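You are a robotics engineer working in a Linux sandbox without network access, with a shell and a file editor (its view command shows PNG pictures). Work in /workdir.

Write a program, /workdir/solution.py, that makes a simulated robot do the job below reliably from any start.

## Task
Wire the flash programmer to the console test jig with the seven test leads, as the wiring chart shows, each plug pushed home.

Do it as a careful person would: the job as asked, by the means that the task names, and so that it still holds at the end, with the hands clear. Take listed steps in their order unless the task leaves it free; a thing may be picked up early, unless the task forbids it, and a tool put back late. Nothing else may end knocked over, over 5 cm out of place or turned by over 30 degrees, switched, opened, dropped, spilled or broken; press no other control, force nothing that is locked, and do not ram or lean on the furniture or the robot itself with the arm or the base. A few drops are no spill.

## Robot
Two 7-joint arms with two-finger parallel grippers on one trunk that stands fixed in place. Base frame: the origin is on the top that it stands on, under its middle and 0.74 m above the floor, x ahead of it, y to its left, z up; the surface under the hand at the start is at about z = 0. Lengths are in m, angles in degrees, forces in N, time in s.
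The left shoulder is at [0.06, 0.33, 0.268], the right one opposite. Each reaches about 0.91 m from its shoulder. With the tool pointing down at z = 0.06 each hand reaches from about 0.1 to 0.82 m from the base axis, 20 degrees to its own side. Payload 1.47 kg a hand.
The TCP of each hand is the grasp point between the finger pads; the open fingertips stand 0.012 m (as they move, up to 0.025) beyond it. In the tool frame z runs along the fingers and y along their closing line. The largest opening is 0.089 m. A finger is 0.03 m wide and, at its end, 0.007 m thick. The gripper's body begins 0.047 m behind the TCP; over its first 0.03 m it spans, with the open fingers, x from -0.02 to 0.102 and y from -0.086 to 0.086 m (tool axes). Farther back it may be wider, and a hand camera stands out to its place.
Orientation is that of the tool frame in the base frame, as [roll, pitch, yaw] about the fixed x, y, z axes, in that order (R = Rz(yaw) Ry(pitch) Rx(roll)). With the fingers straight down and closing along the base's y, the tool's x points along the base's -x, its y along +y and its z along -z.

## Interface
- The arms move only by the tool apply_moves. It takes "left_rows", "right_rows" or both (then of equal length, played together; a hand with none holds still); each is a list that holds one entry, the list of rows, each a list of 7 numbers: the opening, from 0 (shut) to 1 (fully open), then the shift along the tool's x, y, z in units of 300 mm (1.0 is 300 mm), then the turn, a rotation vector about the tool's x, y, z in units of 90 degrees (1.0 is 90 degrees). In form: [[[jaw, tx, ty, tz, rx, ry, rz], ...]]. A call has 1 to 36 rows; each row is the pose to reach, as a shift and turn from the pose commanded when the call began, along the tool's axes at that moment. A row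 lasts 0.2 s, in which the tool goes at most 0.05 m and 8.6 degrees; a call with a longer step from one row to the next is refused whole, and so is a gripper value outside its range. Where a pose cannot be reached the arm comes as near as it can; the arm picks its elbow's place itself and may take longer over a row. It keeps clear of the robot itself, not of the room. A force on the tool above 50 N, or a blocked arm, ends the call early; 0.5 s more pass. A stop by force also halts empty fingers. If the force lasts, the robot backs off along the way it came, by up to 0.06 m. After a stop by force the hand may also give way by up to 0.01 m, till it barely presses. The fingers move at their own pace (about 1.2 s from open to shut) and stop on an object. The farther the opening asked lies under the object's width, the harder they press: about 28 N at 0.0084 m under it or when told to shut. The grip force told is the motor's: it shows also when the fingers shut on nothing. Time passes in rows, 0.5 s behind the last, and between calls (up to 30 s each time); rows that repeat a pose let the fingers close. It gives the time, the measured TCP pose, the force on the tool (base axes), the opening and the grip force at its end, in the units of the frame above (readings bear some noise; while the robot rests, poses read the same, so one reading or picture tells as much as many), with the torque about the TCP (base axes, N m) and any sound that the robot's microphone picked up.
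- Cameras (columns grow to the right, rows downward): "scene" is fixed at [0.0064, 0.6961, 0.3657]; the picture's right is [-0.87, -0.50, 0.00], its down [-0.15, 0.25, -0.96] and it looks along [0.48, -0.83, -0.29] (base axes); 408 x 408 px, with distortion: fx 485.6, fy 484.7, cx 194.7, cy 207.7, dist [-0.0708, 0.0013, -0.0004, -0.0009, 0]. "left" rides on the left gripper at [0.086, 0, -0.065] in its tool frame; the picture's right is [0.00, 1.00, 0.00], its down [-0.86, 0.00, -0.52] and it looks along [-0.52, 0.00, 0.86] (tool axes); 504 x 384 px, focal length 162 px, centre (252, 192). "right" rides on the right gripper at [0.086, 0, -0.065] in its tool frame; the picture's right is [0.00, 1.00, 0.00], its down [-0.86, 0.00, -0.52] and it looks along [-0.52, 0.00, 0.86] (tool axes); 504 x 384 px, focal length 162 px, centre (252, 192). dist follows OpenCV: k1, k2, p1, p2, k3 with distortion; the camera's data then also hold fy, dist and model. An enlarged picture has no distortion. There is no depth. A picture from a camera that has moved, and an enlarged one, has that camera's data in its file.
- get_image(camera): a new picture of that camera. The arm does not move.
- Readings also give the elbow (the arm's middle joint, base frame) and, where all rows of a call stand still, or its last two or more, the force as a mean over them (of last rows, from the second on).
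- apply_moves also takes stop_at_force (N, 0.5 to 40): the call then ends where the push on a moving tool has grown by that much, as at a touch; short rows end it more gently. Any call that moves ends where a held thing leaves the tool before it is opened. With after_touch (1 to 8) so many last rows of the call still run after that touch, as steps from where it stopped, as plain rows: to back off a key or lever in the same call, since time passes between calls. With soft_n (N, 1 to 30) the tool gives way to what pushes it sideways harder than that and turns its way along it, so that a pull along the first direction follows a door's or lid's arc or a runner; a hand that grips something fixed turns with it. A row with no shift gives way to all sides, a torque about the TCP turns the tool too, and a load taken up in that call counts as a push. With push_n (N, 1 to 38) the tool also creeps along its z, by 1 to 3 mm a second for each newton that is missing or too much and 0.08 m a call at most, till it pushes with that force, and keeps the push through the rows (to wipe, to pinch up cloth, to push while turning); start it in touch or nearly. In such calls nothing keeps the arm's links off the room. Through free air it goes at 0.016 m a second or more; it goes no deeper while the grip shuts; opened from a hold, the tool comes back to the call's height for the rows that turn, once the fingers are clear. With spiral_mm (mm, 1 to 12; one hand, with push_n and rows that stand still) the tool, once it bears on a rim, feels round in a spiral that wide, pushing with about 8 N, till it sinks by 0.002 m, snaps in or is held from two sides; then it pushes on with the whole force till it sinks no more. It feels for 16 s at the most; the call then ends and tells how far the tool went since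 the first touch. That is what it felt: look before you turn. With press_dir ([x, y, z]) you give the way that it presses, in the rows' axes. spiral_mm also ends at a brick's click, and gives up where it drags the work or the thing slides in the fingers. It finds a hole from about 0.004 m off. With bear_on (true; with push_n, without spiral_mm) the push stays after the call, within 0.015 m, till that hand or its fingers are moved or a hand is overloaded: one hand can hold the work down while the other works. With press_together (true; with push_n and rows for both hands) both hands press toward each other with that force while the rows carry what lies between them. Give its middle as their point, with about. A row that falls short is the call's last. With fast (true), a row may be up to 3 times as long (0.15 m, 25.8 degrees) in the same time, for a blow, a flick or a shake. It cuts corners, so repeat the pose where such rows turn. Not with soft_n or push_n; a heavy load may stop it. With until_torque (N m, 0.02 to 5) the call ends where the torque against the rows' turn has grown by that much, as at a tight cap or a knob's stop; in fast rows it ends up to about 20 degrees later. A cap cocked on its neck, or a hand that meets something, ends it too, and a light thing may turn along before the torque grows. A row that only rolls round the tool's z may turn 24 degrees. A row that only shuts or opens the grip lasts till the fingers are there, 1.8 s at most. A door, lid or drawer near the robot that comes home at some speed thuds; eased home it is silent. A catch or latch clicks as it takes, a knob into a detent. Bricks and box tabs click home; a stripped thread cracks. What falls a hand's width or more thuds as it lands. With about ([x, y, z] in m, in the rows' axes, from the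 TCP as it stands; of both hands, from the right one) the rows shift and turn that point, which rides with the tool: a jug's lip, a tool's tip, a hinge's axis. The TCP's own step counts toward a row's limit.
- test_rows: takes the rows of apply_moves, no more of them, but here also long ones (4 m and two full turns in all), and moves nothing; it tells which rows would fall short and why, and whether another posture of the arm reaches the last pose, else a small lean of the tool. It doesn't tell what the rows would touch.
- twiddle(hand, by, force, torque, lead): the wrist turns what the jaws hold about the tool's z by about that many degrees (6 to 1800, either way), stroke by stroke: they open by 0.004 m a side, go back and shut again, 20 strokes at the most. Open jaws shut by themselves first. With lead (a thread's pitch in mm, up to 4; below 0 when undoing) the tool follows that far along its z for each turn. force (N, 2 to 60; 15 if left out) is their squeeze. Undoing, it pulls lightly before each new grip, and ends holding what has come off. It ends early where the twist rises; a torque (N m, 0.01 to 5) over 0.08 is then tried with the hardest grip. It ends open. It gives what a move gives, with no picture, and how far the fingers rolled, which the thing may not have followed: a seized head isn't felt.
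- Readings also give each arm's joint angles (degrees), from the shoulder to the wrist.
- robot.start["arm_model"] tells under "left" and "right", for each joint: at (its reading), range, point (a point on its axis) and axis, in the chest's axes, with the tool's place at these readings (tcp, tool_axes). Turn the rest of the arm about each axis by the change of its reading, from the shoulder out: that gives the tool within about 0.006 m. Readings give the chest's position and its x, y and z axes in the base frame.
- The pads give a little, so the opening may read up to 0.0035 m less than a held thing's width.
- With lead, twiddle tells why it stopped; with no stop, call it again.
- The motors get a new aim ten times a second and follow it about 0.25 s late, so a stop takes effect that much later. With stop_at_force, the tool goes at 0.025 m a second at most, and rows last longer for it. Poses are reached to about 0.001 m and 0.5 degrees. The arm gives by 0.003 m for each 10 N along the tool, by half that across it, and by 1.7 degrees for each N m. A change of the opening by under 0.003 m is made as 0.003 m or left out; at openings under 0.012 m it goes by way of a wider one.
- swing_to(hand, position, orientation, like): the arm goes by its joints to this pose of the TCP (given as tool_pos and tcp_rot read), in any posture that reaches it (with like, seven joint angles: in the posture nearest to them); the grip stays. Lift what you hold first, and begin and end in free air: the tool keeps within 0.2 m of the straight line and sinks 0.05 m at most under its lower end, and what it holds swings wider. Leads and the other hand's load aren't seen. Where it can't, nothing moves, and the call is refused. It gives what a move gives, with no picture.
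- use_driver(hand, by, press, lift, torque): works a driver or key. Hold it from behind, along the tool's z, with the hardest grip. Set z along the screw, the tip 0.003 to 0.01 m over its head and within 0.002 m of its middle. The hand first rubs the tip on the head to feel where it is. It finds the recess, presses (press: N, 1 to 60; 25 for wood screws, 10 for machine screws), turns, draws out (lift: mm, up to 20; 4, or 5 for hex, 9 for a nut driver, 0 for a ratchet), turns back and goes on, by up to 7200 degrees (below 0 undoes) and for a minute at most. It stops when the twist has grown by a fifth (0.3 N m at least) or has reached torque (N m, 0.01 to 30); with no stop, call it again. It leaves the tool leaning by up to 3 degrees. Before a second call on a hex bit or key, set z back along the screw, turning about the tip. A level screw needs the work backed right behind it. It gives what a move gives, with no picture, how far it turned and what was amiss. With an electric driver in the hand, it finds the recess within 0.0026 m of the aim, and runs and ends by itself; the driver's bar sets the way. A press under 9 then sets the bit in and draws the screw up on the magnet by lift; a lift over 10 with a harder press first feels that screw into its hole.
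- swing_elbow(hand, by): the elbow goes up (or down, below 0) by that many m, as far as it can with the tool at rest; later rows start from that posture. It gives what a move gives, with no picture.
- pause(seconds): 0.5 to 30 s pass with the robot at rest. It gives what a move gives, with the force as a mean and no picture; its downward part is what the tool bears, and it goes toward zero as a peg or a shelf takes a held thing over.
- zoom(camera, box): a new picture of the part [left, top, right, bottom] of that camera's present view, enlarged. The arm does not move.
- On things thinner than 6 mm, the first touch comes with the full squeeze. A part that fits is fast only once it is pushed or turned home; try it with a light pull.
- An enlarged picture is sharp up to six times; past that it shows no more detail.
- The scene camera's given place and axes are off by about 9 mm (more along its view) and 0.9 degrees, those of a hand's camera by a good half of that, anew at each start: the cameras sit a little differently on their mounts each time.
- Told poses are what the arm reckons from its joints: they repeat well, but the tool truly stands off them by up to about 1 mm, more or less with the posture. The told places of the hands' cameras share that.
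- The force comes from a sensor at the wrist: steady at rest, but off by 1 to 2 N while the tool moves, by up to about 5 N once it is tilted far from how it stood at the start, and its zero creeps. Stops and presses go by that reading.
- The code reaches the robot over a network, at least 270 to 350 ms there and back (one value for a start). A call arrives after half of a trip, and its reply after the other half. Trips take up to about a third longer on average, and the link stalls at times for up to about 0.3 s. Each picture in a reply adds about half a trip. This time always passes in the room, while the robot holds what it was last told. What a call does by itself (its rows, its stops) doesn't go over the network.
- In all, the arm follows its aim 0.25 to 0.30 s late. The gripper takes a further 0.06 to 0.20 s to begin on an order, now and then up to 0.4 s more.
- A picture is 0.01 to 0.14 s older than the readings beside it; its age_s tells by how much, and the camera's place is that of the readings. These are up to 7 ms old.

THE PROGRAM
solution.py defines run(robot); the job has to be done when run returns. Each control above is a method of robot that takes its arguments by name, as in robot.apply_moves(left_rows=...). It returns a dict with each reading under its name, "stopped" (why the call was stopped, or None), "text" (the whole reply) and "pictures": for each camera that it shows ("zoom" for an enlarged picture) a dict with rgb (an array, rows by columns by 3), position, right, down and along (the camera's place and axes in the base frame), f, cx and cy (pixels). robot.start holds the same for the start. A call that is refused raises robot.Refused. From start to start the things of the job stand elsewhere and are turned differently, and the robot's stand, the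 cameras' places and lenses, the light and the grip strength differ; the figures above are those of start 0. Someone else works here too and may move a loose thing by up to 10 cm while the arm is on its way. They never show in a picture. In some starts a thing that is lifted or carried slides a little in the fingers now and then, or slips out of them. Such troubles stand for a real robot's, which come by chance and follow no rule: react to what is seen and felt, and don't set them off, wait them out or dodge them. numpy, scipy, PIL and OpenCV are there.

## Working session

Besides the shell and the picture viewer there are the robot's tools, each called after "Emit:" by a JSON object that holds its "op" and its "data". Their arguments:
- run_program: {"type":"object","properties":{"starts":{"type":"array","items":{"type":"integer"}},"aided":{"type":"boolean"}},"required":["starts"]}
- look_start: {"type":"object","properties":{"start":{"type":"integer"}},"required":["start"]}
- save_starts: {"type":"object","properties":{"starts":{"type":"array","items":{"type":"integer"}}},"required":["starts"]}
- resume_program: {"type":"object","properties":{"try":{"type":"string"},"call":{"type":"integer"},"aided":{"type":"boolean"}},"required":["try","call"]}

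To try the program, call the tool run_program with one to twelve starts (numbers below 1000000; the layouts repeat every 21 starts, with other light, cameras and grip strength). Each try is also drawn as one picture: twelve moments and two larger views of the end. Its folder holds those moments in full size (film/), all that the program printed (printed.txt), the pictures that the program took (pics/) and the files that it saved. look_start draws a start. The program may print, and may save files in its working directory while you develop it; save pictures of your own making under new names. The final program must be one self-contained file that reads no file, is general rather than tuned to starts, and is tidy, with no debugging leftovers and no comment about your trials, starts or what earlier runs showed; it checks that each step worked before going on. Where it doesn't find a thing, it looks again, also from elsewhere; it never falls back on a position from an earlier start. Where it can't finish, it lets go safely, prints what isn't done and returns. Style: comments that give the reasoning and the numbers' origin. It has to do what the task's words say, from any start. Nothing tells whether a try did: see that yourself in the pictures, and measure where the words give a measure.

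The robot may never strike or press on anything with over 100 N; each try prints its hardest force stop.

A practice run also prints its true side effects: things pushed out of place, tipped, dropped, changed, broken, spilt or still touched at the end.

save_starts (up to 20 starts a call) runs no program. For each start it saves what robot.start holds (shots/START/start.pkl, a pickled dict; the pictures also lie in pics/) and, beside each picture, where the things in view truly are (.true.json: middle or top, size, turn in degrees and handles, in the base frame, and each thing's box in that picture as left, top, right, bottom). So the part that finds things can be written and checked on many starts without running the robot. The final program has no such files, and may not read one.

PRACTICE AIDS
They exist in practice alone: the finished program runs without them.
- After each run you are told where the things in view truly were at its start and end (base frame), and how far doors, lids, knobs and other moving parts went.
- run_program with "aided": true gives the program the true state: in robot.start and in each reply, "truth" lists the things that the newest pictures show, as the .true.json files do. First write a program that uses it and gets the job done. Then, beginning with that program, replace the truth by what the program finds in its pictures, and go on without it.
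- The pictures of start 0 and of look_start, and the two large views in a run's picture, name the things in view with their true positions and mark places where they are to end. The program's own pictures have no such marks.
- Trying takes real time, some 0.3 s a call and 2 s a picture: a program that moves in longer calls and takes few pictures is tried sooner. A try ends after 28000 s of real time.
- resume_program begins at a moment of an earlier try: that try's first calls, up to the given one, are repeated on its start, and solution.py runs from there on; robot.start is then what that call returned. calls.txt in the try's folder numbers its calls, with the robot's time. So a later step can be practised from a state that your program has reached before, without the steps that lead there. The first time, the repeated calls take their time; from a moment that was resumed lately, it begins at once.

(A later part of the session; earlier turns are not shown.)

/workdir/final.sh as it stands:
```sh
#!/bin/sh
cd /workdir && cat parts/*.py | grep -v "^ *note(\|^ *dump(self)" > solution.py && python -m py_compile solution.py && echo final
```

```bash
cd /workdir && sed -i 's/\btrial\b/guess/g' parts/30_box.py && grep -n "guess" parts/30_box.py && ./final.sh && wc solution.py && sed -n 1,520p solution.py
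```

```text
101:            guess = Box(self.name, self.pose + [0, 0, turn])
102:            points = guess.top_strip(reach)
107:            guess.pose[:2] += (right * guess.rightward - down * guess.inward)[:2] * TOP_STEP
108:            return score, guess.pose
210:        guess = Box(box.name, values[:3])
211:        parts = [guess.misses(View(picture, values[3:]), sightings).ravel() for picture, sightings in shots]
final
 1509  9625 80167 solution.py
"""Wire the flash programmer to the console test jig with the seven test leads.

The robot finds the two rows of sockets, corrects its hand cameras on them and
reads the wiring chart.  Then it repeats: look over the bench, take a plug that
lies free (or first draw one out by its cable), push it home and check it.
The left hand serves the programmer and the right hand the jig.

Lengths are in m, forces in N and angles in degrees, in the base frame.
"""
import re
from collections import Counter
from dataclasses import dataclass

import cv2
import numpy as np
from scipy import ndimage
from scipy.optimize import least_squares, linear_sum_assignment, minimize
from scipy.spatial.transform import Rotation

HANDS = ("left", "right")
SIDE = {"left": 1, "right": -1}
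OTHER = {"left": "right", "right": "left"}
UP = np.array([0.0, 0.0, 1.0])

# Hues of the coloured leads, once a picture is balanced on the grey bench.
HUES = {"red": 1, "orange": 20, "yellow": 45, "green": 128, "blue": 225}
COLOURS = (*HUES, "black", "white")

# Both boxes, as measured in rectified pictures.
SOCKETS = 7
SOCKET_PITCH = 0.030
SOCKET_Z = 0.030
BOX_HALF_LENGTH = 0.114
BOX_DEPTH = 0.082
BOX_TOP = 0.055

# A plug, along its axis from the middle of its square body, measured likewise.
PLUG_HALF_WIDTH = 0.0055
BODY_HALF_LENGTH = 0.012
PIN_TIP = 0.026
CONE_END = -0.022
CABLE_RADIUS = 0.0016
CABLE_LENGTH = 0.42

# The gripper, from the robot's data sheet.
FULL_OPENING = 0.089
FINGER_HALF_WIDTH = 0.015
FINGERTIP = 0.025           # beyond the TCP when the fingers are nearly shut

# A plug is held behind its middle, so that its body sticks out 4 mm from the fingers.
GRIP_BACK = 0.0075
GRIP_DEPTH = 0.022          # from the TCP to the plug's axis, which leaves the fingertips 2.5 mm over the bench
PLUG_OPENING = 0.019        # leaves the fingers room between two plugs in their sockets
CABLE_OPENING = 0.014

# Middle and radius of what the robot itself stands on: its two arms and its camera's pole.
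ROBOT_FEET = [(np.array([0.06, 0.33, 0]), 0.068), (np.array([0.06, -0.33, 0]), 0.068), (np.array([0.02, 0, 0]), 0.075)]


class Trouble(Exception):
    """A step did not go as it should; the text says what was seen or felt."""


# ---------------------------------------------------------------- geometry

def heading(yaw):
    angle = np.radians(yaw)
    return np.stack([np.cos(angle), np.sin(angle), 0 * angle], -1)


def bearing(vector):
    return np.degrees(np.arctan2(vector[..., 1], vector[..., 0]))


def wrap(angle):
    return (angle + 180) % 360 - 180


def at_height(points, z):
    return np.asarray(points) * [1, 1, 0] + z * UP


def apart(first, second):
    """Distance as seen from above."""
    return np.linalg.norm((first - second)[..., :2], axis=-1)


def tool_down(yaw=0.0, pitch=0.0, roll=0.0):
    """Fingers down, the camera looking towards yaw; pitch leans the fingers that way, roll to the left of it."""
    turn = Rotation.from_euler("ZYX", [yaw, -pitch, roll], degrees=True)
    return turn.as_matrix() @ np.diag([-1.0, 1.0, -1.0])


def lattice(origin, across, down, columns, rows):
    """Points of a plane, laid out as the pixels of a picture."""
    return origin + columns[None, :, None] * across + rows[:, None, None] * down


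def span(half, step):
    count = int(round(half / step))
    return np.arange(-count, count + 1) * step


class View:
    """A picture with its camera.  mount is the camera's shift and turn (rad) off its told place."""

    def __init__(self, picture, mount):
        self.picture = picture
        self.rgb = picture["rgb"]
        told = Rotation.from_matrix(np.column_stack([picture[k] for k in ("right", "down", "along")]))
        self.position = np.asarray(picture["position"]) + told.apply(mount[:3])
        self.axes = (told * Rotation.from_rotvec(mount[3:])).as_matrix()
        self.focal = picture["f"]
        self.centre = np.array([picture["cx"], picture["cy"]]) - 0.5

    def project(self, points):
        local = (points - self.position) @ self.axes
        return local[..., :2] / np.maximum(local[..., 2:], 1e-3) * self.focal + self.centre

    def on_level(self, pixels, z):
        """Where the rays of these pixels meet the height z."""
        flat = (np.asarray(pixels, float) - self.centre) / self.focal
        rays = np.concatenate([flat, np.ones(flat.shape[:-1] + (1,))], -1) @ self.axes.T
        return self.position + rays * (z - self.position[2]) / rays[..., 2:]

    def sample(self, points):
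        """The picture's colours at a lattice of points."""
        pixels = self.project(points).astype(np.float32)
        return cv2.remap(self.rgb, pixels, None, cv2.INTER_LINEAR, borderMode=cv2.BORDER_REPLICATE)

    def shows(self, points):
        pixels = self.project(points)
        return ((pixels >= 0) & (pixels < self.rgb.shape[1::-1])).all(-1)

    def behind_fingers(self, points):
        """The nearly shut fingers fill a wedge that begins a little under the picture's middle."""
        right, down = np.moveaxis((self.project(points) - self.centre) / self.focal, -1, 0)
        return (down > 0.08) & (np.abs(right) < 0.15 + 0.5 * down)

    def grey(self, points):
        return self.sample(points).mean(2, dtype=np.float32)


def best_match(image, template):
    """Best correlation of a template, and its place in pixels off the image's middle (right, down)."""
    scores = cv2.matchTemplate(image, template, cv2.TM_CCOEFF_NORMED)
    _, score, _, (column, row) = cv2.minMaxLoc(scores[1:-1, 1:-1])
    offset = []
    for index, size, (before, peak, after) in ((column, scores.shape[1], scores[row + 1, column:column + 3]),
                                               (row, scores.shape[0], scores[row:row + 3, column + 1])):
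        fraction = (after - before) / (2 * max(2 * peak - before - after, 1e-6))
        offset.append(index + 1 + np.clip(fraction, -1, 1) - (size - 1) / 2)
    return score, np.array(offset)


# ---------------------------------------------------------------- arms

# The units and limits of apply_moves; a row keeps a little under what is allowed.
SHIFT_UNIT, TURN_UNIT = 0.3, 90
MOST_ROWS, ROW_SHIFT, ROW_TURN = 36, 0.045, 8.2

# Joint angles of three postures; the same angles give mirror images on the two arms.
# Parked, the elbow is up and the camera overlooks the hand's half of the bench.
PARKED = np.array([17.0, -16, -3, 121, 3, 90, -166])
# With the wrist turned over, its 76 mm offset points at the shoulder instead of away from it,
# so the hand gets nearer to the arm's foot.  By way of the halfway posture the hand stays high.
HALF_TURNED = np.array([0.0, -15, 12, 140, -85, 0, -70])
TURNED_OVER = np.array([-45.0, -14, 58, 142, -163, -45, 40])
# The yaws that the last joint allows, counted outwards from the line from shoulder to hand, with the
# wrist plain and turned over.  Beyond them the robot would swing its elbow out, where a wall may stand.
WRIST_RANGES = {False: (8, 230), True: (-130, 190)}


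@dataclass
class Leg:
    """A straight part of a move.  What is None stays as it is; rest counts rows of standing still."""
    position: np.ndarray = None
    axes: np.ndarray = None
    opening: float = None
    step: float = ROW_SHIFT
    rest: int = 0


class Arm:
    """One arm with its gripper and hand camera."""

    def __init__(self, robot, hand, sounds):
        self.robot, self.hand, self.side, self.sounds = robot, hand, SIDE[hand], sounds
        model = robot.start["arm_model"][hand]
        chest = np.array(robot.start["chest position"])
        self.model_joints = np.array(model["at"])
        self.model_points = np.array(model["point"]) + chest
        self.model_axes = np.array(model["axis"])
        self.model_tool = np.array(model["tcp"]) + chest, np.array(model["tool_axes"]).T
        self.shoulder = at_height(self.model_points[0], 0)
        self.mount, self.bench_colour = np.zeros(6), None
        self.take_readings(robot.start)
        self.opening, self.carrying = self.width, False

    def take_readings(self, reply):
        def reading(name):
            return reply[f"{self.hand}_{name}"]
        self.position = np.array(reading("tool_pos"))
        self.axes = Rotation.from_euler("xyz", reading("tcp_rot"), degrees=True).as_matrix()
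        self.joints = np.array(reading("joint angles"))
        self.width = reading("grip_width")
        self.force = np.array(reply.get(f"{self.hand}_mean force", reading("wrist_force")))
        self.stopped = reply["stopped"]
        self.sounds += re.findall(r"snap|pop", str(reply.get("heard", "")))
        self.aim = self.position, self.axes

    def look(self, box):
        return View(self.robot.zoom(camera=self.hand, box=list(box))["pictures"]["zoom"], self.mount)

    def move(self, *legs, loaded=False, **options):
        """Go through the legs in one call.

        Rows count from the pose last commanded.  In free air that is the measured pose; a loaded
        arm is bent away from it, so there the last aim is used.
        """
        origin, origin_axes = self.aim if loaded else (self.position, self.axes)
        position, axes, opening, poses = origin, origin_axes, self.opening, []
        for leg in legs:
            shift = np.zeros(3) if leg.position is None else leg.position - position
            turn = np.zeros(3) if leg.axes is None else Rotation.from_matrix(leg.axes @ axes.T).as_rotvec()
            opening = opening if leg.opening is None else leg.opening
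            count = int(max(np.linalg.norm(shift) / leg.step, np.degrees(np.linalg.norm(turn)) / ROW_TURN)) + 1
            for part in [*np.arange(1, count + 1) / count, *[1] * leg.rest]:
                poses.append((position + part * shift, Rotation.from_rotvec(part * turn).as_matrix() @ axes, opening))
            position, axes, _ = poses[-1]
        for first in range(0, len(poses), MOST_ROWS):
            batch = poses[first:first + MOST_ROWS]
            rows = [np.r_[min(gap / FULL_OPENING, 1), (place - origin) @ origin_axes / SHIFT_UNIT,
                          Rotation.from_matrix(origin_axes.T @ turned).as_rotvec(degrees=True) / TURN_UNIT].tolist()
                    for place, turned, gap in batch]
            self.take_readings(self.robot.apply_moves(**{f"{self.hand}_rows": [rows]}, **options))
            origin, origin_axes, self.opening = batch[-1]
            if self.stopped:
                return
            self.aim = origin, origin_axes

    def travel(self, *legs, **options):
        """A move through free air, which has to arrive."""
        self.move(*legs, **options)
        if self.stopped:
            raise Trouble(self.stopped)
        if np.linalg.norm(self.position - self.aim[0]) > 0.008:
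            raise Trouble(f"the {self.hand} hand fell short of its aim")

    @property
    def turned_over(self):
        return bool(self.joints[5] < 5)

    def wrist_turn(self, yaw, position, turned_over):
        """A yaw as the wrist counts it."""
        middle = np.mean(WRIST_RANGES[turned_over])
        return middle + wrap(self.side * (yaw - bearing(position - self.shoulder)) - middle)

    def reach(self, points, turned_over):
        """How far points lie inside the part of the bench where this hand works with its fingers down.

        The bounds were taken with test_rows.  Turned over, the elbow nears the trunk as the hand goes inboard.
        """
        radius, inboard = apart(points, self.shoulder), -self.side * bearing(points - self.shoulder)
        nearest, farthest = (np.interp(inboard, [30, 80], [0.152, 0.21]), 0.55) if turned_over else (0.23, 0.6)
        off_other_hand, off_pole = self.side * points[..., 1] + 0.08, points[..., 0] - 0.11
        return np.minimum.reduce([radius - nearest, farthest - radius, off_other_hand, off_pole])

    def best_reach(self, points):
        return np.maximum(self.reach(points, False), self.reach(points, True))

    def can_reach(self, positions, yaws, turned_over):
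        least, most = WRIST_RANGES[turned_over]
        turns = self.wrist_turn(yaws, positions, turned_over)
        return (self.reach(positions, turned_over) > 0) & (least < turns) & (turns < most)

    def way_to(self, position, yaw, step=0.045):
        """Legs to a pose with the fingers down, turning the way round that the wrist can."""
        start = at_height(self.position, max(self.position[2], position[2]))
        halfway = (start + position) / 2
        turn = (self.wrist_turn(bearing(-self.axes[:, 0]), start, self.turned_over)
                + self.wrist_turn(yaw, position, self.turned_over)) / 2
        return (Leg(start, step=step),
                Leg(halfway, tool_down(bearing(halfway - self.shoulder) + self.side * turn), step=step),
                Leg(position, tool_down(yaw), step=step, rest=1))

    def pose_at(self, joints):
        """The tool's position and axes at these joint angles."""
        turns = Rotation.from_rotvec(self.model_axes * np.radians(joints - self.model_joints)[:, None]).as_matrix()
        turn, shift = np.eye(3), np.zeros(3)
        for step, point in zip(turns, self.model_points):
            shift, turn = shift + turn @ (point - step @ point), turn @ step
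        return turn @ self.model_tool[0] + shift, turn @ self.model_tool[1]

    def swing(self, joints, splits=2):
        """Go to a posture; where the robot finds no way, in two halves."""
        position, axes = self.pose_at(joints)
        angles = Rotation.from_matrix(axes).as_euler("xyz", degrees=True)
        try:
            self.take_readings(self.robot.swing_to(hand=self.hand, position=position.tolist(),
                                                   orientation=angles.tolist(), like=joints.tolist()))
        except self.robot.Refused:
            if not splits:
                raise
            self.swing((self.joints + joints) / 2, splits - 1)
            self.swing(joints, splits - 1)
        if self.stopped:
            raise Trouble(self.stopped)

    def get_ready(self, *poses):
        """Turn the parked wrist over, unless it reaches these (position, yaw) as it is; the first counts most."""
        plain, turned = ([self.can_reach(*pose, turned_over) for pose in poses] for turned_over in (False, True))
        if turned > plain:
            self.swing(HALF_TURNED)
            self.swing(TURNED_OVER)

    def park(self):
        if np.abs(self.joints - PARKED).max() < 6:
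            return
        if self.position[2] < 0.125:
            self.move(Leg(at_height(self.position, 0.14), step=0.025))
        if self.turned_over:
            if self.position[2] < 0.2:      # from far out the swing would sag
                self.move(Leg(at_height(self.pose_at(PARKED)[0], 0.14)))
            self.swing(HALF_TURNED)
        self.swing(PARKED)

# ---------------------------------------------------------------- boxes

# Brightness of a socket against the distance from its middle (mm): a bright ring on the
# dark programmer, a black one on the cream jig, each round a dark hole.
RING_RADII = [0, 2.0, 2.2, 3.6, 3.8, 6.9, 7.1]
RING_SHADES = {"programmer": [0, 0, 0.5, 0.5, 1, 1, 0.15], "jig": [0.1, 0.1, 0.6, 0.6, 0, 0, 1]}
FACE_STEP = 0.00025         # pixel size of a rectified front face
TOP_STEP = 0.001            # and of a rectified top
# A socket's marks, each as far behind and over its mouth: its ring, and its name on the face and on the top.
RING, FACE_NAME, TOP_NAME = (0.0, 0.0), (0.0, 0.0148), (0.010, BOX_TOP - SOCKET_Z)


def ring_template(name, step, half=0.0085):
    offsets = span(half, step) * 1000
    shades = np.interp(np.hypot(*np.meshgrid(offsets, offsets)), RING_RADII, RING_SHADES[name])
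    return cv2.GaussianBlur(shades.astype(np.float32), (0, 0), 1.5)


class Box:
    """The programmer or the jig.  pose is x, y of its middle socket and the yaw in which plugs go in."""

    def __init__(self, name, pose):
        self.name, self.pose = name, np.array(pose, float)
        self.labels, self.top = {}, None

    @property
    def yaw(self):
        return self.pose[2]

    @property
    def inward(self):
        return heading(self.yaw)

    @property
    def rightward(self):
        return heading(self.yaw - 90)

    def socket(self, index):
        """The mouth of a socket, counted from the left."""
        return at_height(self.pose, SOCKET_Z) + (index - SOCKETS // 2) * SOCKET_PITCH * self.rightward

    def distance(self, points):
        """From points to the box, as seen from above."""
        offsets = points - at_height(self.pose, 0) - self.inward * BOX_DEPTH / 2
        return np.hypot(np.maximum(np.abs(offsets @ self.inward) - BOX_DEPTH / 2, 0),
                        np.maximum(np.abs(offsets @ self.rightward) - BOX_HALF_LENGTH, 0))

    def spot(self, index, mark):
        """Where a mark of a socket is."""
        return self.socket(index) + mark[0] * self.inward + mark[1] * UP

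    def around(self, index, mark, half_width, half_height):
        """A lattice on the face or the top, round a mark."""
        down = -self.inward if mark == TOP_NAME else -UP
        return lattice(self.spot(index, mark), self.rightward, down,
                       span(half_width, FACE_STEP), span(half_height, FACE_STEP))

    def top_strip(self, margin=0.0):
        """The front of the top, which repeats the sockets' names in large letters."""
        return lattice(self.spot(SOCKETS // 2, TOP_NAME), self.rightward, -self.inward,
                       span(0.106 + margin, TOP_STEP), span(0.010 + margin, TOP_STEP))

    def memorise(self, views):
        """Keep the looks of the lettering.  Plugs never hide it, so the box can be found again by it."""
        def merged(points):
            patches = [np.where(view.shows(points), view.grey(points), np.nan) for view in views
                       if view.shows(points).mean() > 0.7]
            # Leaning to the brighter pictures drops the black fingers, which hide a part in some.
            ranked = np.sort(np.nan_to_num([patch / np.nanmedian(patch) for patch in patches]), axis=0)
            return ranked[-2].astype(np.float32)

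        self.labels = {mark: [merged(self.around(index, mark, 0.013, half_height)) for index in range(SOCKETS)]
                       for mark, half_height in ((FACE_NAME, 0.006), (TOP_NAME, 0.007))}
        self.top = merged(self.top_strip())

    def sight(self, view, templates, mark, reach=0.012):
        """(socket, mark, pixel) for each socket whose template is in plain view."""
        sightings = []
        for index, template in enumerate(templates):
            half_height, half_width = (np.array(template.shape) - 1) / 2 * FACE_STEP + reach
            points = self.around(index, mark, half_width, half_height)
            score, offset = best_match(view.grey(points), template)
            point = self.spot(index, mark) + offset @ (points[[0, 1], [1, 0]] - points[0, 0])
            if score > 0.8:
                sightings.append((index, mark, view.project(point)))
        return sightings

    def sight_rings(self, view, reach=0.012):
        return self.sight(view, [ring_template(self.name, FACE_STEP)] * SOCKETS, RING, reach)

    def misses(self, view, sightings):
        """How far, in pixels, the sightings lie from where this pose puts them."""
        return np.array([view.project(self.spot(index, mark)) - pixel for index, mark, pixel in sightings])

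    def follow(self, view):
        """Find the box again in a view from above; it may have been moved by a hand's width."""
        def lettering(image):
            return cv2.GaussianBlur(image, (0, 0), 1) - cv2.GaussianBlur(image, (0, 0), 4)

        def search(turn, reach):
            guess = Box(self.name, self.pose + [0, 0, turn])
            points = guess.top_strip(reach)
            # What is hidden is replaced by a faint chequer, which matches nothing.
            chequer = np.indices(points.shape[:2], np.float32).sum(0) % 2
            image = np.where(view.shows(points) & ~view.behind_fingers(points), lettering(view.grey(points)), chequer)
            score, (right, down) = best_match(image, lettering(self.top)[3:-3])
            guess.pose[:2] += (right * guess.rightward - down * guess.inward)[:2] * TOP_STEP
            return score, guess.pose

        score, pose = max((search(turn, 0.012) for turn in span(3, 0.5)), key=lambda entry: entry[0])
        if score < 0.58:        # in its place the lettering scores 0.65 and more
            far_score, far_pose = max((search(turn, 0.13) for turn in span(36, 1.5)), key=lambda entry: entry[0])
            pose = far_pose if far_score > max(0.55, score + 0.1) else self.pose
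        self.pose = pose

    def standing_out(self, view, index):
        """From straight above: how well a plug's outline fits in front of a socket, and how far it is from home.

        Only sharp edges count, so neither the plug's colour nor the soft shadows under it matter.
        """
        def edges(image):
            slopes = np.gradient(np.atleast_3d(cv2.GaussianBlur(image.astype(np.float32), (0, 0), 1.2)), axis=(0, 1))
            return np.tanh(np.dstack([np.linalg.norm(slope, axis=2) for slope in slopes]) / 8) ** 2

        out, across = np.arange(0.008, 0.052, FACE_STEP), span(0.011, FACE_STEP)
        widening = 1 + 0.09 * abs(index - SOCKETS // 2)         # the outer plugs show a flank as well
        image = edges(view.sample(lattice(self.socket(index), widening * self.rightward, -self.inward, across, out)))
        # Half widths of body, cone and cable against the distance from the box's face, in mm.
        outline = np.interp(out * 1000, [24, 24.2, 34, 34.2], [5.7, 3.4, 2.1, 1.6])
        score, (_, down) = best_match(image, edges(40 * (np.abs(across) * 1000 < outline[:, None]))[12:-44, 8:-8])
        return score, (down + (44 - 12) / 2) * FACE_STEP

    def sight_marks(self, view):
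        """The empty sockets and the sockets' names that a close view shows."""
        sightings = self.sight_rings(view)
        for mark, labels in self.labels.items():
            # The jig's numbers are narrow; cut to size, more of them show beside and between the fingers.
            sightings += self.sight(view, [label[:, 32:-32] if self.name == "jig" else label for label in labels], mark)
        return sightings

    def refine(self, view, near=None):
        """Fit the pose to the marks in a close view, most closely round the socket near."""
        # The rings all look alike, so only the names tell if the box has been moved along by whole sockets.
        poses = [self.pose + count * SOCKET_PITCH * self.rightward for count in (0, -1, 1, -2, 2, -3, 3)]
        options = []
        for pose in poses:
            self.pose = pose
            options.append((pose, self.sight_marks(view)))
        self.pose, sightings = max(options, key=lambda option: len(option[1]))

        def fitted(weights):    # the last entry holds the yaw where few sockets show
            return least_squares(lambda pose: np.r_[(Box(self.name, pose).misses(view, sightings) * weights).ravel(),
                                                    0.3 * (pose[2] - self.yaw)], self.pose, x_scale=[1e-3, 1e-3, 0.3])

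        while len(sightings) >= 2:
            errors = np.linalg.norm(fitted(1).fun[:-1].reshape(-1, 2), axis=1)
            if errors.max() < 2:
                pose = fitted(1 if near is None else [[1 / np.hypot(1, index - near)] for index, _, _ in sightings]).x
                self.pose = pose
                return
            del sightings[errors.argmax()]
        raise Trouble(f"the {self.name} is not where it was")


def find_box(view, name):
    """Find a row of seven sockets anywhere in a picture: the box, and the sightings of its rings.

    The picture is laid on upright planes at several distances, where rings come out round; as
    their height is known, each ring found gives a place on the bench.
    """
    step, rings = 0.0006, []
    template = ring_template(name, step)
    for x in np.arange(0.10, 0.38, 0.015) + view.position[0]:
        plane = lattice([x, view.position[1], SOCKET_Z], heading(-90), -UP, span(0.33, step), span(0.02, step))
        scores = cv2.matchTemplate(view.grey(plane), template, cv2.TM_CCOEFF_NORMED)
        for row, column in np.argwhere((scores > 0.55) & (scores == ndimage.maximum_filter(scores, 15))):
            point = plane[row + len(template) // 2, column + len(template) // 2]
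            rings.append((scores[row, column], view.on_level(view.project(point), SOCKET_Z)))
    kept = []
    for score, point in sorted(rings, key=lambda ring: -ring[0]):
        if all(np.linalg.norm(point - other) > 0.006 for _, other in kept):
            kept.append((score, point))
    scores, points = np.array([score for score, _ in kept]), np.array([point for _, point in kept])
    best_score, best = 0.7, None
    for left in points:
        for right in points:
            yaw = wrap(bearing(right - left) + 90)
            # Before the camera is corrected the row's length may be off by a tenth and more.
            if abs(yaw) < 35 and abs(np.linalg.norm(right - left) / (SOCKETS - 1) / SOCKET_PITCH - 1) < 0.15:
                near = np.linalg.norm(np.linspace(left, right, SOCKETS)[:, None] - points, axis=2) < 0.003
                row = (near * scores).max(1)
                if row.min() > 0 and row.mean() > best_score:
                    best_score, best = row.mean(), points[(near * scores).argmax(1)]
```

```bash
cd /workdir && sed -n 520,1000p solution.py
```

```text
                    best_score, best = row.mean(), points[(near * scores).argmax(1)]
    if best is None:
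        raise Trouble(f"the {name} was not found")
    box = Box(name, [*best.mean(0)[:2], wrap(bearing(best[-1] - best[0]) + 90)])
    return box, [(index, RING, pixel) for index, pixel in enumerate(view.project(best))]


def fit_mount(box, mount, shots):
    """Fit the box's pose and the camera's mount to the rings of several (picture, sightings).

    Returns both and the scatter in pixels.  A weak pull towards the told mount, which is good to
    some 5 mm and 0.01 rad, settles what few pictures leave open.
    """
    def misses(values):
        guess = Box(box.name, values[:3])
        parts = [guess.misses(View(picture, values[3:]), sightings).ravel() for picture, sightings in shots]
        return np.concatenate(parts + [values[3:6] / 0.008, values[6:] / 0.012])

    fit = least_squares(misses, np.r_[box.pose, mount], loss="soft_l1", x_scale=[1e-3, 1e-3, 0.3] + [2e-3] * 6)
    return fit.x[:3], fit.x[3:], np.percentile(np.abs(fit.fun[:-6]), 85)



# ---------------------------------------------------------------- chart

def nearest_hue(hue):
    """For each pixel the index of the nearest of the leads' hues."""
    return np.argmin([np.abs(wrap(hue - known)) for known in HUES.values()], axis=0)


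def find_bars(rgb):
    """The two ends, in pixels, of each coloured bar of the chart."""
    paper = np.median(rgb[rgb.min(2) > np.percentile(rgb.min(2), 60)], axis=0)
    hue, saturation, value = cv2.split(cv2.cvtColor((rgb / paper).astype(np.float32), cv2.COLOR_RGB2HSV))
    bars = {}
    for index, colour in enumerate(HUES):
        mask = (nearest_hue(hue) == index) & (saturation > 0.35) & (value > 0.25)
        mask = ndimage.binary_closing(ndimage.binary_opening(mask, np.ones((5, 5))), np.ones((1, 121)))
        blobs, count = ndimage.label(mask)
        if not count:
            raise Trouble(f"the chart's {colour} bar was not found")
        rows, columns = np.nonzero(blobs == np.bincount(blobs.ravel())[1:].argmax() + 1)
        line = np.polyfit(columns, rows, 1)
        # The hand cameras see the chart upside down, so its left end has the larger column.
        bars[colour] = np.array([[column, np.polyval(line, column)] for column in (columns.max(), columns.min())])
    return bars


def word_shape(ink):
    """A word (bright on dark), cut to its outline and scaled to one size for comparing."""
    ink = ink - np.median(ink)
    blobs, _ = ndimage.label(ink > 0.45 * np.percentile(ink, 99.5))
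    rim = np.r_[0, blobs[0], blobs[-1], blobs[:, 0], blobs[:, -1]]
    rows, columns = np.nonzero(~np.isin(blobs, rim))
    if len(rows) < 20:
        return np.zeros(40 * 20)
    shape = cv2.resize(ink[rows.min():rows.max() + 1, columns.min():columns.max() + 1], (40, 20))
    shape = cv2.GaussianBlur(shape, (0, 0), 1.2).ravel()
    return (shape - shape.mean()) / np.linalg.norm(shape - shape.mean())


def read_chart(view, boxes):
    """The wiring, as {colour: {hand: socket}}.

    Each row of the chart has a socket's name, a bar in the lead's colour and a socket's number.
    The words are read by comparing them with those on the boxes, which are in the same type.
    """
    bars = find_bars(view.rgb)
    order = sorted(bars, key=lambda colour: -bars[colour][:, 1].mean())
    gaps = -np.diff([bars[colour][:, 1].mean() for colour in order])
    slots = np.r_[0, np.cumsum(np.round(gaps / max(gaps.min(), 1)))].astype(int)
    # Chart coordinates: a bar runs from 0 to 1, and rows lie 1 apart.
    to_picture, _ = cv2.findHomography(np.array([[end, slot] for slot in slots for end in (0.0, 1.0)]),
                                       np.vstack([bars[colour] for colour in order]))

    def cell(slot, left, right):
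        points = np.dstack(np.meshgrid(np.arange(left, right, 0.003), slot + span(0.5, 0.025)))
        pixels = cv2.perspectiveTransform(points, to_picture).astype(np.float32)
        return cv2.remap(view.rgb, pixels, None, cv2.INTER_LINEAR, borderMode=cv2.BORDER_REPLICATE).mean(2)

    columns = {"left": (-0.34, -0.02), "right": (1.04, 1.26)}
    names = {hand: np.array([word_shape(label if box.name == "programmer" else -label)
                             for label in box.labels[FACE_NAME]]) for hand, box in boxes.items()}
    best_fit, wiring = 0.5, None
    # The black and the white row may lie above, between or below the coloured ones.
    for first in range(slots[-1] - SOCKETS + 1, 1):
        rows = range(first, first + SOCKETS)
        plain = sorted(set(rows) - set(slots), key=lambda slot: np.median(cell(slot, 0, 1)[12:-12]))
        colours = dict(zip([*slots, *plain], [*order, "black", "white"]))
        sockets, fit = {}, 1.0
        for hand in HANDS:
            likeness = np.array([word_shape(-cell(slot, *columns[hand])) for slot in rows]) @ names[hand].T
            pairs = linear_sum_assignment(likeness, maximize=True)
            sockets[hand], fit = pairs[1], min(fit, likeness[pairs].min())
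        if fit > best_fit:
            best_fit = fit
            wiring = {colours[slot]: {hand: int(sockets[hand][slot - first]) for hand in HANDS} for slot in rows}
    if wiring is None:
        raise Trouble("the chart could not be read")
    return wiring


# ---------------------------------------------------------------- leads

# The spread between a lead's brightest and darkest channel, as a part of the bench's brightness.
CHROMAS = {"red": 0.7, "orange": 0.8, "yellow": 0.85, "green": 0.36, "blue": 0.5}
LINK = 0.006                # spacing of the points of a traced lead
LEAD_LINKS = round((CABLE_LENGTH - 2 * CONE_END) / LINK)
MAP_STEP = 0.001
# Corners of a plug's body and of the cone behind it; the body's edges are rounded off a little.
PLUG_PARTS = [np.array([[x, y * half, z * half] for x, half in ends for y in (-1, 1) for z in (-1, 1)])
              for ends in ([(BODY_HALF_LENGTH, 0.0052), (-BODY_HALF_LENGTH, 0.0052)],
                           [(-BODY_HALF_LENGTH, 0.004), (CONE_END, 0.0024)])]


def bare_bench(rgb, visible, close):
    """The colour of the bench under a top view, and where things much bulkier than a plug lie on it.

    Leads are thin, so the median of a window is the bare bench there, with its light and shade.
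    """
    filled = np.where(visible[..., None], rgb, np.median(rgb[visible][::7], axis=0).astype(np.uint8))
    if close:       # the hand's own shadow would pass for a bulky thing
        return cv2.medianBlur(rgb, 41).astype(np.float32) + 1, np.zeros_like(visible)
    coarse = cv2.resize(cv2.medianBlur(filled[::4, ::4].copy(), 33), rgb.shape[1::-1])
    ratio = (filled + np.float32(1)) / (coarse + np.float32(1))
    _, saturation, value = cv2.split(cv2.cvtColor(ratio, cv2.COLOR_RGB2HSV))
    unlike = ((saturation > 0.2) | (value < 0.6) | (value > 1.2)).astype(np.uint8)
    unlike = cv2.morphologyEx(unlike, cv2.MORPH_CLOSE, np.ones((3, 3)))
    cores, _ = ndimage.label(ndimage.uniform_filter(unlike.astype(np.float32), 35) > 0.8)
    bulky = (cores > 0) & (np.bincount(cores.ravel())[cores] > 100)
    bulky = ndimage.maximum_filter(bulky, 39)
    filled[bulky] = coarse[bulky]
    return cv2.medianBlur(filled, 45).astype(np.float32) + 1, bulky


def colour_shares(rgb, bench):
    """How much of each pixel each lead's colour fills, from 0 to 1.

    Dividing by the bench's colour takes out the light, soft shadows and the camera's colour cast.
    """
    ratio = (rgb + np.float32(1)) / bench
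    hue, saturation, value = cv2.split(cv2.cvtColor(ratio, cv2.COLOR_RGB2HSV))
    chroma = np.clip((saturation - 0.1) / 0.12, 0, 1) * saturation * value      # faint tints are the camera's grain
    nearest = nearest_hue(hue)
    shares = {colour: (nearest == index) * (np.abs(wrap(hue - known)) < 25) * chroma / CHROMAS[colour]
              for index, (colour, known) in enumerate(HUES.items())}
    plain = np.clip((0.2 - saturation * value) / 0.1, 0, 1)
    # The top of a black plug may shine as brightly as the bench, but its rim stays dark.
    shares["black"] = cv2.morphologyEx(plain * (0.85 - value) / 0.45, cv2.MORPH_CLOSE,
                                       cv2.getStructuringElement(cv2.MORPH_ELLIPSE, (9, 9))) * plain * (value < 1)
    # White is 1.4 times as bright as the bench, unless the camera saturates first.
    shares["white"] = plain * (ratio.min(2) - 1.04) / np.clip(250 / bench.max(2) - 1.04, 0.15, 0.36)
    return {colour: np.clip(share, 0, 1).astype(np.float32) for colour, share in shares.items()}


def looks_like(colour, rgb, bench):
    """Whether pixels of a held plug go with a lead's colour.

    Between the fingers white is down to 0.35 of the bench's brightness, and black to 0.18.
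    """
    pixels = rgb.reshape(-1, 3)
    lit = np.median(pixels[pixels.max(1) >= np.median(pixels.max(1))], axis=0)
    hue, saturation, value = cv2.cvtColor((lit / bench).astype(np.float32)[None, None], cv2.COLOR_RGB2HSV)[0, 0]
    if colour in HUES:
        return saturation > 0.22 and colour in (COLOURS[nearest_hue(hue - 4)], COLOURS[nearest_hue(hue + 4)])
    return saturation < 0.6 and (value > 0.2 if colour == "white" else value < 0.33)


def patch(position, yaw, back, front, half_width, step=0.002):
    """Points of a rectangle that lies along yaw, for one pose or many; the points are the last axis but one."""
    along, across = np.reshape(np.meshgrid(np.arange(back, front + 1e-6, step), span(half_width, step)), (2, -1, 1))
    return position[..., None, :] + along * heading(yaw)[..., None, :] + across * heading(yaw + 90)[..., None, :]


def thick_parts(clearance):
    """A map of the middles of what is thicker than two cables side by side."""
    return (ndimage.distance_transform_edt(clearance == 0) * MAP_STEP > 0.0042).astype(np.float32)


@dataclass
class End:
    """A loose end of a lead.  path runs from its plug's middle along the lead; yaw is where the pin points."""
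    colour: str
    path: np.ndarray
    yaw: float
    seen: bool

    @property
    def position(self):
        return self.path[0]


class Bench:
    """A part of the bench as seen from above, laid out from pictures: rows run along x, columns along y.

    Of two views the nearer counts.  A third one goes before them, so that cables which hang in the air show unbroken.
    """

    def __init__(self, views, boxes, middle, half_depth, half_width):
        self.views, self.boxes = views, boxes
        self.points = lattice(at_height(middle, PLUG_HALF_WIDTH), heading(90), heading(0),
                              span(half_width, MAP_STEP), span(half_depth, MAP_STEP))
        self.shares = {colour: np.zeros(self.points.shape[:2], np.float32) for colour in COLOURS}
        self.bulky = np.zeros(self.points.shape[:2], bool)
        nearest = np.full(self.points.shape[:2], np.inf)
        self.source = np.zeros(self.points.shape[:2], np.uint8)
        for number, view in enumerate(views):
            rgb, visible = view.sample(self.points), self.open_to(view)
            bench, bulky = bare_bench(rgb, visible, close=view.position[2] < 0.2)
            distance = np.where(visible, apart(self.points, view.position) * (number < 2), np.inf)
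            for colour, share in colour_shares(rgb, bench).items():
                self.shares[colour] = np.where(distance < nearest, share * ~bulky, self.shares[colour])
            self.bulky = np.where(distance < nearest, bulky, self.bulky)
            self.source[distance < nearest] = number
            nearest = np.minimum(nearest, distance)

    def open_to(self, view):
        """Where the picture shows the bench itself, not a box, what stands behind the boxes, or the robot."""
        clear = view.shows(self.points) & ~view.behind_fingers(self.points)
        for foot, radius in ROBOT_FEET:
            clear &= apart(self.points, foot) > radius
        for box in self.boxes.values():
            clear &= self.points[..., 0] < box.pose[0] + BOX_DEPTH
            clear &= box.distance(self.points - 0.02 * box.inward) > 0.018      # the deep shade at its ends
            for height in (0, BOX_TOP):
                clear &= box.distance(self.points + (view.position - self.points) * height / view.position[2]) > 0.002
        return clear

    def at(self, image, points):
        """An image of the map's size, read at points."""
        cells = (points - self.points[0, 0]) / MAP_STEP
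        return ndimage.map_coordinates(image, [cells[..., 0], cells[..., 1]], order=1)

    def plugs(self, colour):
        """(score, middle, yaw) of what looks like a loose plug of this colour, the best first."""
        share = self.shares[colour]
        thick = ndimage.uniform_filter(share, 9)
        smooth = ndimage.gaussian_filter(share, 4)
        near = ndimage.maximum_filter(share, 5)
        yaws = np.arange(0.0, 360, 6)[:, None]
        found = []
        for cell in np.argwhere((thick > 0.45) & (smooth == ndimage.maximum_filter(smooth, 15))):
            middles = patch(self.points[tuple(cell)], yaws[:, 0], -0.010, 0.010, 0.002)

            def mean(image, back, front, half_width, aside=0.0):
                points = patch(middles + aside * heading(yaws + 90), yaws, back, front, half_width)
                return self.at(image, points).mean(-1)

            # A body with bare flanks and front, a cone behind it and then the cable.
            scores = (mean(share, -0.011, 0.011, 0.004) - mean(share, 0.015, 0.021, 0.006) / 2
                      - mean(share, -0.012, 0.012, 0, 0.010) / 2 - mean(share, -0.012, 0.012, 0, -0.010) / 2
                      + (mean(share, -0.020, -0.014, 0.002) + mean(near, -0.045, -0.027, 0) - 2) / 4)
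            best = np.unravel_index(scores.argmax(), scores.shape)
            found.append((scores[best], middles[best], yaws[best[0], 0]))
        kept = []
        for entry in sorted(found, key=lambda entry: -entry[0]):
            if entry[0] > 0.25 and all(apart(entry[1], other[1]) > 0.011 for other in kept):
                kept.append(entry)
        return kept

    def trace(self, colour, start, yaw):
        """Follow a cable from the middle of its plug: the points, and how clearly it shows at each.

        A beam search keeps many ways open, so it bridges the stretches that other leads hide.
        """
        ridge = np.clip(2 * (self.shares[colour] - ndimage.uniform_filter(self.shares[colour], 15)), 0, 1)
        ridge = ndimage.gaussian_filter(ridge, 0.7)
        turns = np.array([0.0, -6, 6, -15, 15, -28, 28])
        paths = (start - np.arange(4)[:, None] * LINK * heading(yaw))[None]
        ways, totals = np.array([yaw + 180.0]), np.zeros(1)
        while paths.shape[1] <= LEAD_LINKS:
            new_ways = ways[:, None] + turns
            steps = LINK * heading(new_ways)
            ends = paths[:, -1:] + steps
            # Going back over the same stretch gains nothing.
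            fresh = apart(ends[:, :1], paths[:, :-2:2]).min(1, keepdims=True) > 1.3 * LINK
            new_totals = (totals[:, None] + fresh * (self.at(ridge, ends) + self.at(ridge, ends - steps / 2))
                          - (turns / 30) ** 2).ravel()
            order = np.argsort(-new_totals)
            states = np.round(np.column_stack([ends.reshape(-1, 3)[:, :2] / 0.002, new_ways.ravel() / 12]))[order]
            chosen = order[np.sort(np.unique(states @ [1e6, 1e3, 1], return_index=True)[1])[:120]]
            paths = np.concatenate([paths[chosen // len(turns)], ends.reshape(-1, 1, 3)[chosen]], axis=1)
            ways, totals = new_ways.ravel()[chosen], new_totals[chosen]
        return paths[0], self.at(self.shares[colour], paths[0])

    def as_mapped(self, point):
        """Where a point above the bench appears in this map."""
        view = self.views[self.at(self.source, point[None])[0]]
        return view.on_level(view.project(point), PLUG_HALF_WIDTH)

    def loose_ends(self, colour, plugged):
        """The loose ends of a lead; plugged lists (middle, yaw) of those of its plugs that sit in a socket."""
        plugged = [(self.as_mapped(middle), yaw) for middle, yaw in plugged]
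        plugs = [plug for plug in self.plugs(colour) if all(apart(plug[1], middle) > 0.02 for middle, _ in plugged)][:7]
        rated = []
        for score, middle, yaw in plugs:
            path, strength = self.trace(colour, middle, yaw)
            shown = np.mean(strength[4:40] > 0.25)
            # A true plug has a cable that leads away from it, best of all to the other plug.
            meets = any(apart(path[-1], other[-2]) < 0.05 < apart(middle, other[-2]) for other in plugs + plugged)
            if shown > 0.4 and apart(path[:40][strength[:40] > 0.25], middle).max() > 0.09:
                rated.append((score + shown / 2 + meets / 2, End(colour, path, yaw, True)))
        ends = [end for _, end in sorted(rated, key=lambda entry: -entry[0])][:2 - len(plugged)]
        if len(ends) + len(plugged) == 1:
            # A hidden plug is traced from the other one; past the last that shows, the cable runs straight on.
            path, _ = self.trace(colour, *(plugged[0] if plugged else (ends[0].position, ends[0].yaw)))
            ends.append(End(colour, path[::-1], bearing(path[-1] - path[-3]), False))
        return ends

    def fit_plug(self, colour, middle, yaw):
        """Refine a plug's middle and yaw by laying its outline, as this camera sees it, over its colour."""
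        view, share, fine = self.views[0], self.shares[colour], 4
        window = lattice(view.on_level(view.project(middle), PLUG_HALF_WIDTH), heading(90), heading(0),
                         span(0.036, MAP_STEP / fine), span(0.036, MAP_STEP / fine))
        gain = self.at(share, window) - 0.4

        def loss(change):
            mask = np.zeros(gain.shape, np.uint8)
            axes = Rotation.from_euler("z", yaw + 3 * change[2], degrees=True)
            for part in PLUG_PARTS:
                pixels = view.project(middle + at_height(change, 0) / 1000 + axes.apply(part))
                seen = view.on_level(pixels, PLUG_HALF_WIDTH)
                corners = np.round((seen - window[0, 0])[:, 1::-1] / MAP_STEP * fine * 16).astype(np.int32)
                cv2.fillConvexPoly(mask, cv2.convexHull(corners), 255, cv2.LINE_AA, 4)
            return -np.sum(mask * gain)

        options = {"initial_simplex": np.vstack([np.zeros(3), 2 * np.eye(3)]), "maxfev": 150}
        change = minimize(loss, np.zeros(3), method="Nelder-Mead", options=options).x
        return middle + at_height(change, 0) / 1000, yaw + 3 * change[2]

    def fit_cable(self, colour, point, yaw):
        """The nearest straight stretch of cable as long as a finger is wide: strength, middle and yaw."""
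        yaws = yaw + span(30, 3)[:, None]
        middles = point + span(0.012, 0.0005)[:, None] * heading(yaw + 90)
        stretches = patch(middles, yaws, -FINGER_HALF_WIDTH, FINGER_HALF_WIDTH, 0)
        scores = self.at(ndimage.gaussian_filter(self.shares[colour], 1), stretches).mean(-1)
        turn, shift = np.unravel_index(scores.argmax(), scores.shape)
        return scores.max(), middles[shift], yaws[turn, 0]

    def way_in(self, colour, middle, yaw):
        """How far ahead of their place on a plug the fingers best come down.

        Sliding into place from there, they push off a lead that lies across the plug.  Also returns whether
        they would still come down on such a lead, and whether something thicker than a cable lies in their way.
        """
        clearance = self.clearance(colour, np.array([middle + PIN_TIP * heading(yaw), middle - 0.045 * heading(yaw)]))
        along, across = np.arange(-0.04, 0.05, 0.001), span(0.023, 0.001)
        points = lattice(middle, heading(yaw + 90), heading(yaw), across, along)
        taken = self.at(clearance, points) < MAP_STEP / 10
        crossed = taken[:, np.abs(across) < 0.0015].any(1)
        if colour in HUES:      # in the hand's shadow a white lead shows only as a break in the plug's own colour
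            own = self.at(self.shares[colour], points[:, np.abs(across) < 0.0015]).max(1)
            crossed |= (own < 0.1) & (-0.019 < along) & (along < 0.008)
        between = crossed | taken[:, np.abs(across) < PLUG_OPENING / 2].any(1)

        def beside_fingers(shifts, margin):
            return np.abs(along + GRIP_BACK - shifts) < FINGER_HALF_WIDTH + margin

        ahead, covered = 0.0, (beside_fingers(0, 0) & crossed).any()
        if covered:
            shifts = np.arange(-7, 18) * 0.002
            landings = beside_fingers(shifts[:, None], 0.003)
            barred = (landings & crossed).any(1)
            costs = barred + 0.002 * (landings & between).sum(1) + np.abs(shifts)
            ahead, covered = shifts[costs.argmin()], barred.all()
        swept = points[beside_fingers(ahead / 2, abs(ahead) / 2 + 0.003)]
        return ahead, covered, self.at(thick_parts(clearance), swept).max() > 0.5

    def clearance(self, colour, own):
        """A map of the distance to the nearest other thing; near the points own, that colour does not count."""
        mine = np.zeros(self.points.shape[:2], np.uint8)
        cells = np.round((own - self.points[0, 0])[:, 1::-1] / MAP_STEP).astype(np.int32)
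        cv2.polylines(mine, [cells], False, 1, 22)
        taken = self.bulky.copy()
        for other, share in self.shares.items():
            blobs, _ = ndimage.label(share > 0.4, np.ones((3, 3)))
            if other in HUES:
                taken |= (blobs > 0) & ~((other == colour) & (mine > 0))
            else:
                # Shadows and glints keep close to the lead; another lead also shows farther off.
                reach = np.bincount(blobs[mine == 0], minlength=blobs.max() + 1)
                taken |= (blobs > 0) & (reach[blobs] > 25) & ~((other == colour) & (mine > 0))
        return ndimage.distance_transform_edt(~taken) * MAP_STEP


# ---------------------------------------------------------------- the job

BOX_NAMES = {"left": "programmer", "right": "jig"}
MOST_STEPS = 60             # fourteen plugs, with ample room for drawing them out and for second attempts
PATIENCE = 6                # failures after which a lead waits for the others, whose loops may then bury it

# Parts of a hand camera's picture that are enlarged: left, top, right, bottom.
WIDE_VIEW = (84, 50, 420, 306)
FACE_VIEW = (126, 96, 378, 288)
CHART_VIEW = (126, 70, 378, 262)
SURVEY_VIEW = (88, 0, 416, 250)
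HOVER_VIEW = (168, 100, 336, 228)
SOCKET_VIEW = (126, 140, 378, 332)
TOP_VIEW = (102, 0, 402, 229)

# Places to look from, each tried where the one before does not do: for a box (x, y to the hand's own side),
# for the chart (from the programmer's middle socket) and over the middle of the bench (x, z).
BOX_LOOKOUTS = (0.36, 0.135), (0.33, 0.09), (0.40, 0.2), (0.28, 0.13), (0.43, 0.05), (0.36, 0.27)
CHART_LOOKOUTS = (0.05, -0.1, 0.28), (0.02, -0.13, 0.29), (0.02, -0.06, 0.3), (-0.03, -0.18, 0.3), (0.09, -0.02, 0.31)
BENCH_LOOKOUTS = (0.375, 0.29), (0.30, 0.22), (0.40, 0.18)

# Heights of the TCP.  At the first two the fingertips clear the boxes, at the third the loose plugs.
HOVER_Z = 0.095
CARRY_Z = 0.087
DRAG_Z = 0.041

# What the opening reads with one plug between the pads: at least, at most, and at most if it is held by its edges.
PLUG_WIDTHS = 0.0095, 0.0122, 0.0162
SNAP_GAP = 0.003            # a plug that stands out less has snapped in
TOUCH = 8                   # N; well over what the force reading is off by while the tool moves
TAUT = 3.2                  # N; a lead that pulls with 5 N drags a box along, and with 8 N its other plug out

# The fingers' and knuckles' outline at PLUG_OPENING, in tool axes, as measured in pictures of the hand.
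FINGER_PROFILE = (0.005, 0.025), (0.0225, 0.0175), (0.026, -0.010), (0.031, -0.019), (0.0365, -0.027)
HAND_OUTLINE = np.array([[x, side * y, z] for x in (-0.016, 0, 0.016) for side in (-1, 1) for y, z in FINGER_PROFILE])


@dataclass
class Grasp:
    """How to take a plug that lies on the bench; bold, if it is to be tried in spite of what lies against it."""
    middle: np.ndarray
    yaw: float
    roll: float = 0.0
    bold: bool = False

    @property
    def axes(self):
        return tool_down(self.yaw, 0, self.roll)

    @property
    def tcp(self):
        return self.middle - GRIP_BACK * heading(self.yaw) - GRIP_DEPTH * self.axes[:, 2]


def grip_point(box, index, depth, pin_in):
    """The TCP when the pin of a plug, held at this depth, is pin_in inside a socket."""
    return box.socket(index) + (pin_in - PIN_TIP - GRIP_BACK) * box.inward + depth * UP


def trail(chain, targets):
    """Where a chain lies after its last point is dragged straight to each target: each link follows the next."""
    lengths = apart(chain[1:], chain[:-1])
    chains = np.repeat(chain[None], len(targets), axis=0)
    for part in np.linspace(0, 1, 21)[1:]:
        chains[:, -1] = chain[-1] + part * (targets - chain[-1])
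        for index in reversed(range(len(lengths))):
            link = chains[:, index] - chains[:, index + 1]
            chains[:, index] = chains[:, index + 1] + lengths[index] * heading(bearing(link))
    return chains


class Job:
    def __init__(self, robot):
        self.robot, self.sounds = robot, []
        self.arms = {hand: Arm(robot, hand, self.sounds) for hand in HANDS}
        self.boxes, self.wiring, self.bench = {}, {}, None
        self.home = set()           # (colour, hand) of the plugs that are in
        self.ajar = {}              # how far those stand out that are only partly in
        self.firmed = Counter()     # and how often they have been pushed again
        self.failures = []          # where grips have gone wrong
        self.troubles = Counter()   # how often each lead has given trouble
        self.draws = Counter()      # and how often it has been drawn since its plug was last tried

    def park(self):
        for arm in self.arms.values():
            arm.park()

    # ---- getting to know the scene

    def calibrate(self, arm, first_look):
        """Find this hand's box, and look at its rings from several sides to correct the camera's mount."""
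        arm.travel(Leg(first_look, tool_down(0, 20), 0.0, rest=1))
        view = arm.look(WIDE_VIEW)
        box, sightings = find_box(view, BOX_NAMES[arm.hand])
        shots = [(view.picture, sightings)]
        box.pose, mount, scatter = fit_mount(box, arm.mount, shots)
```

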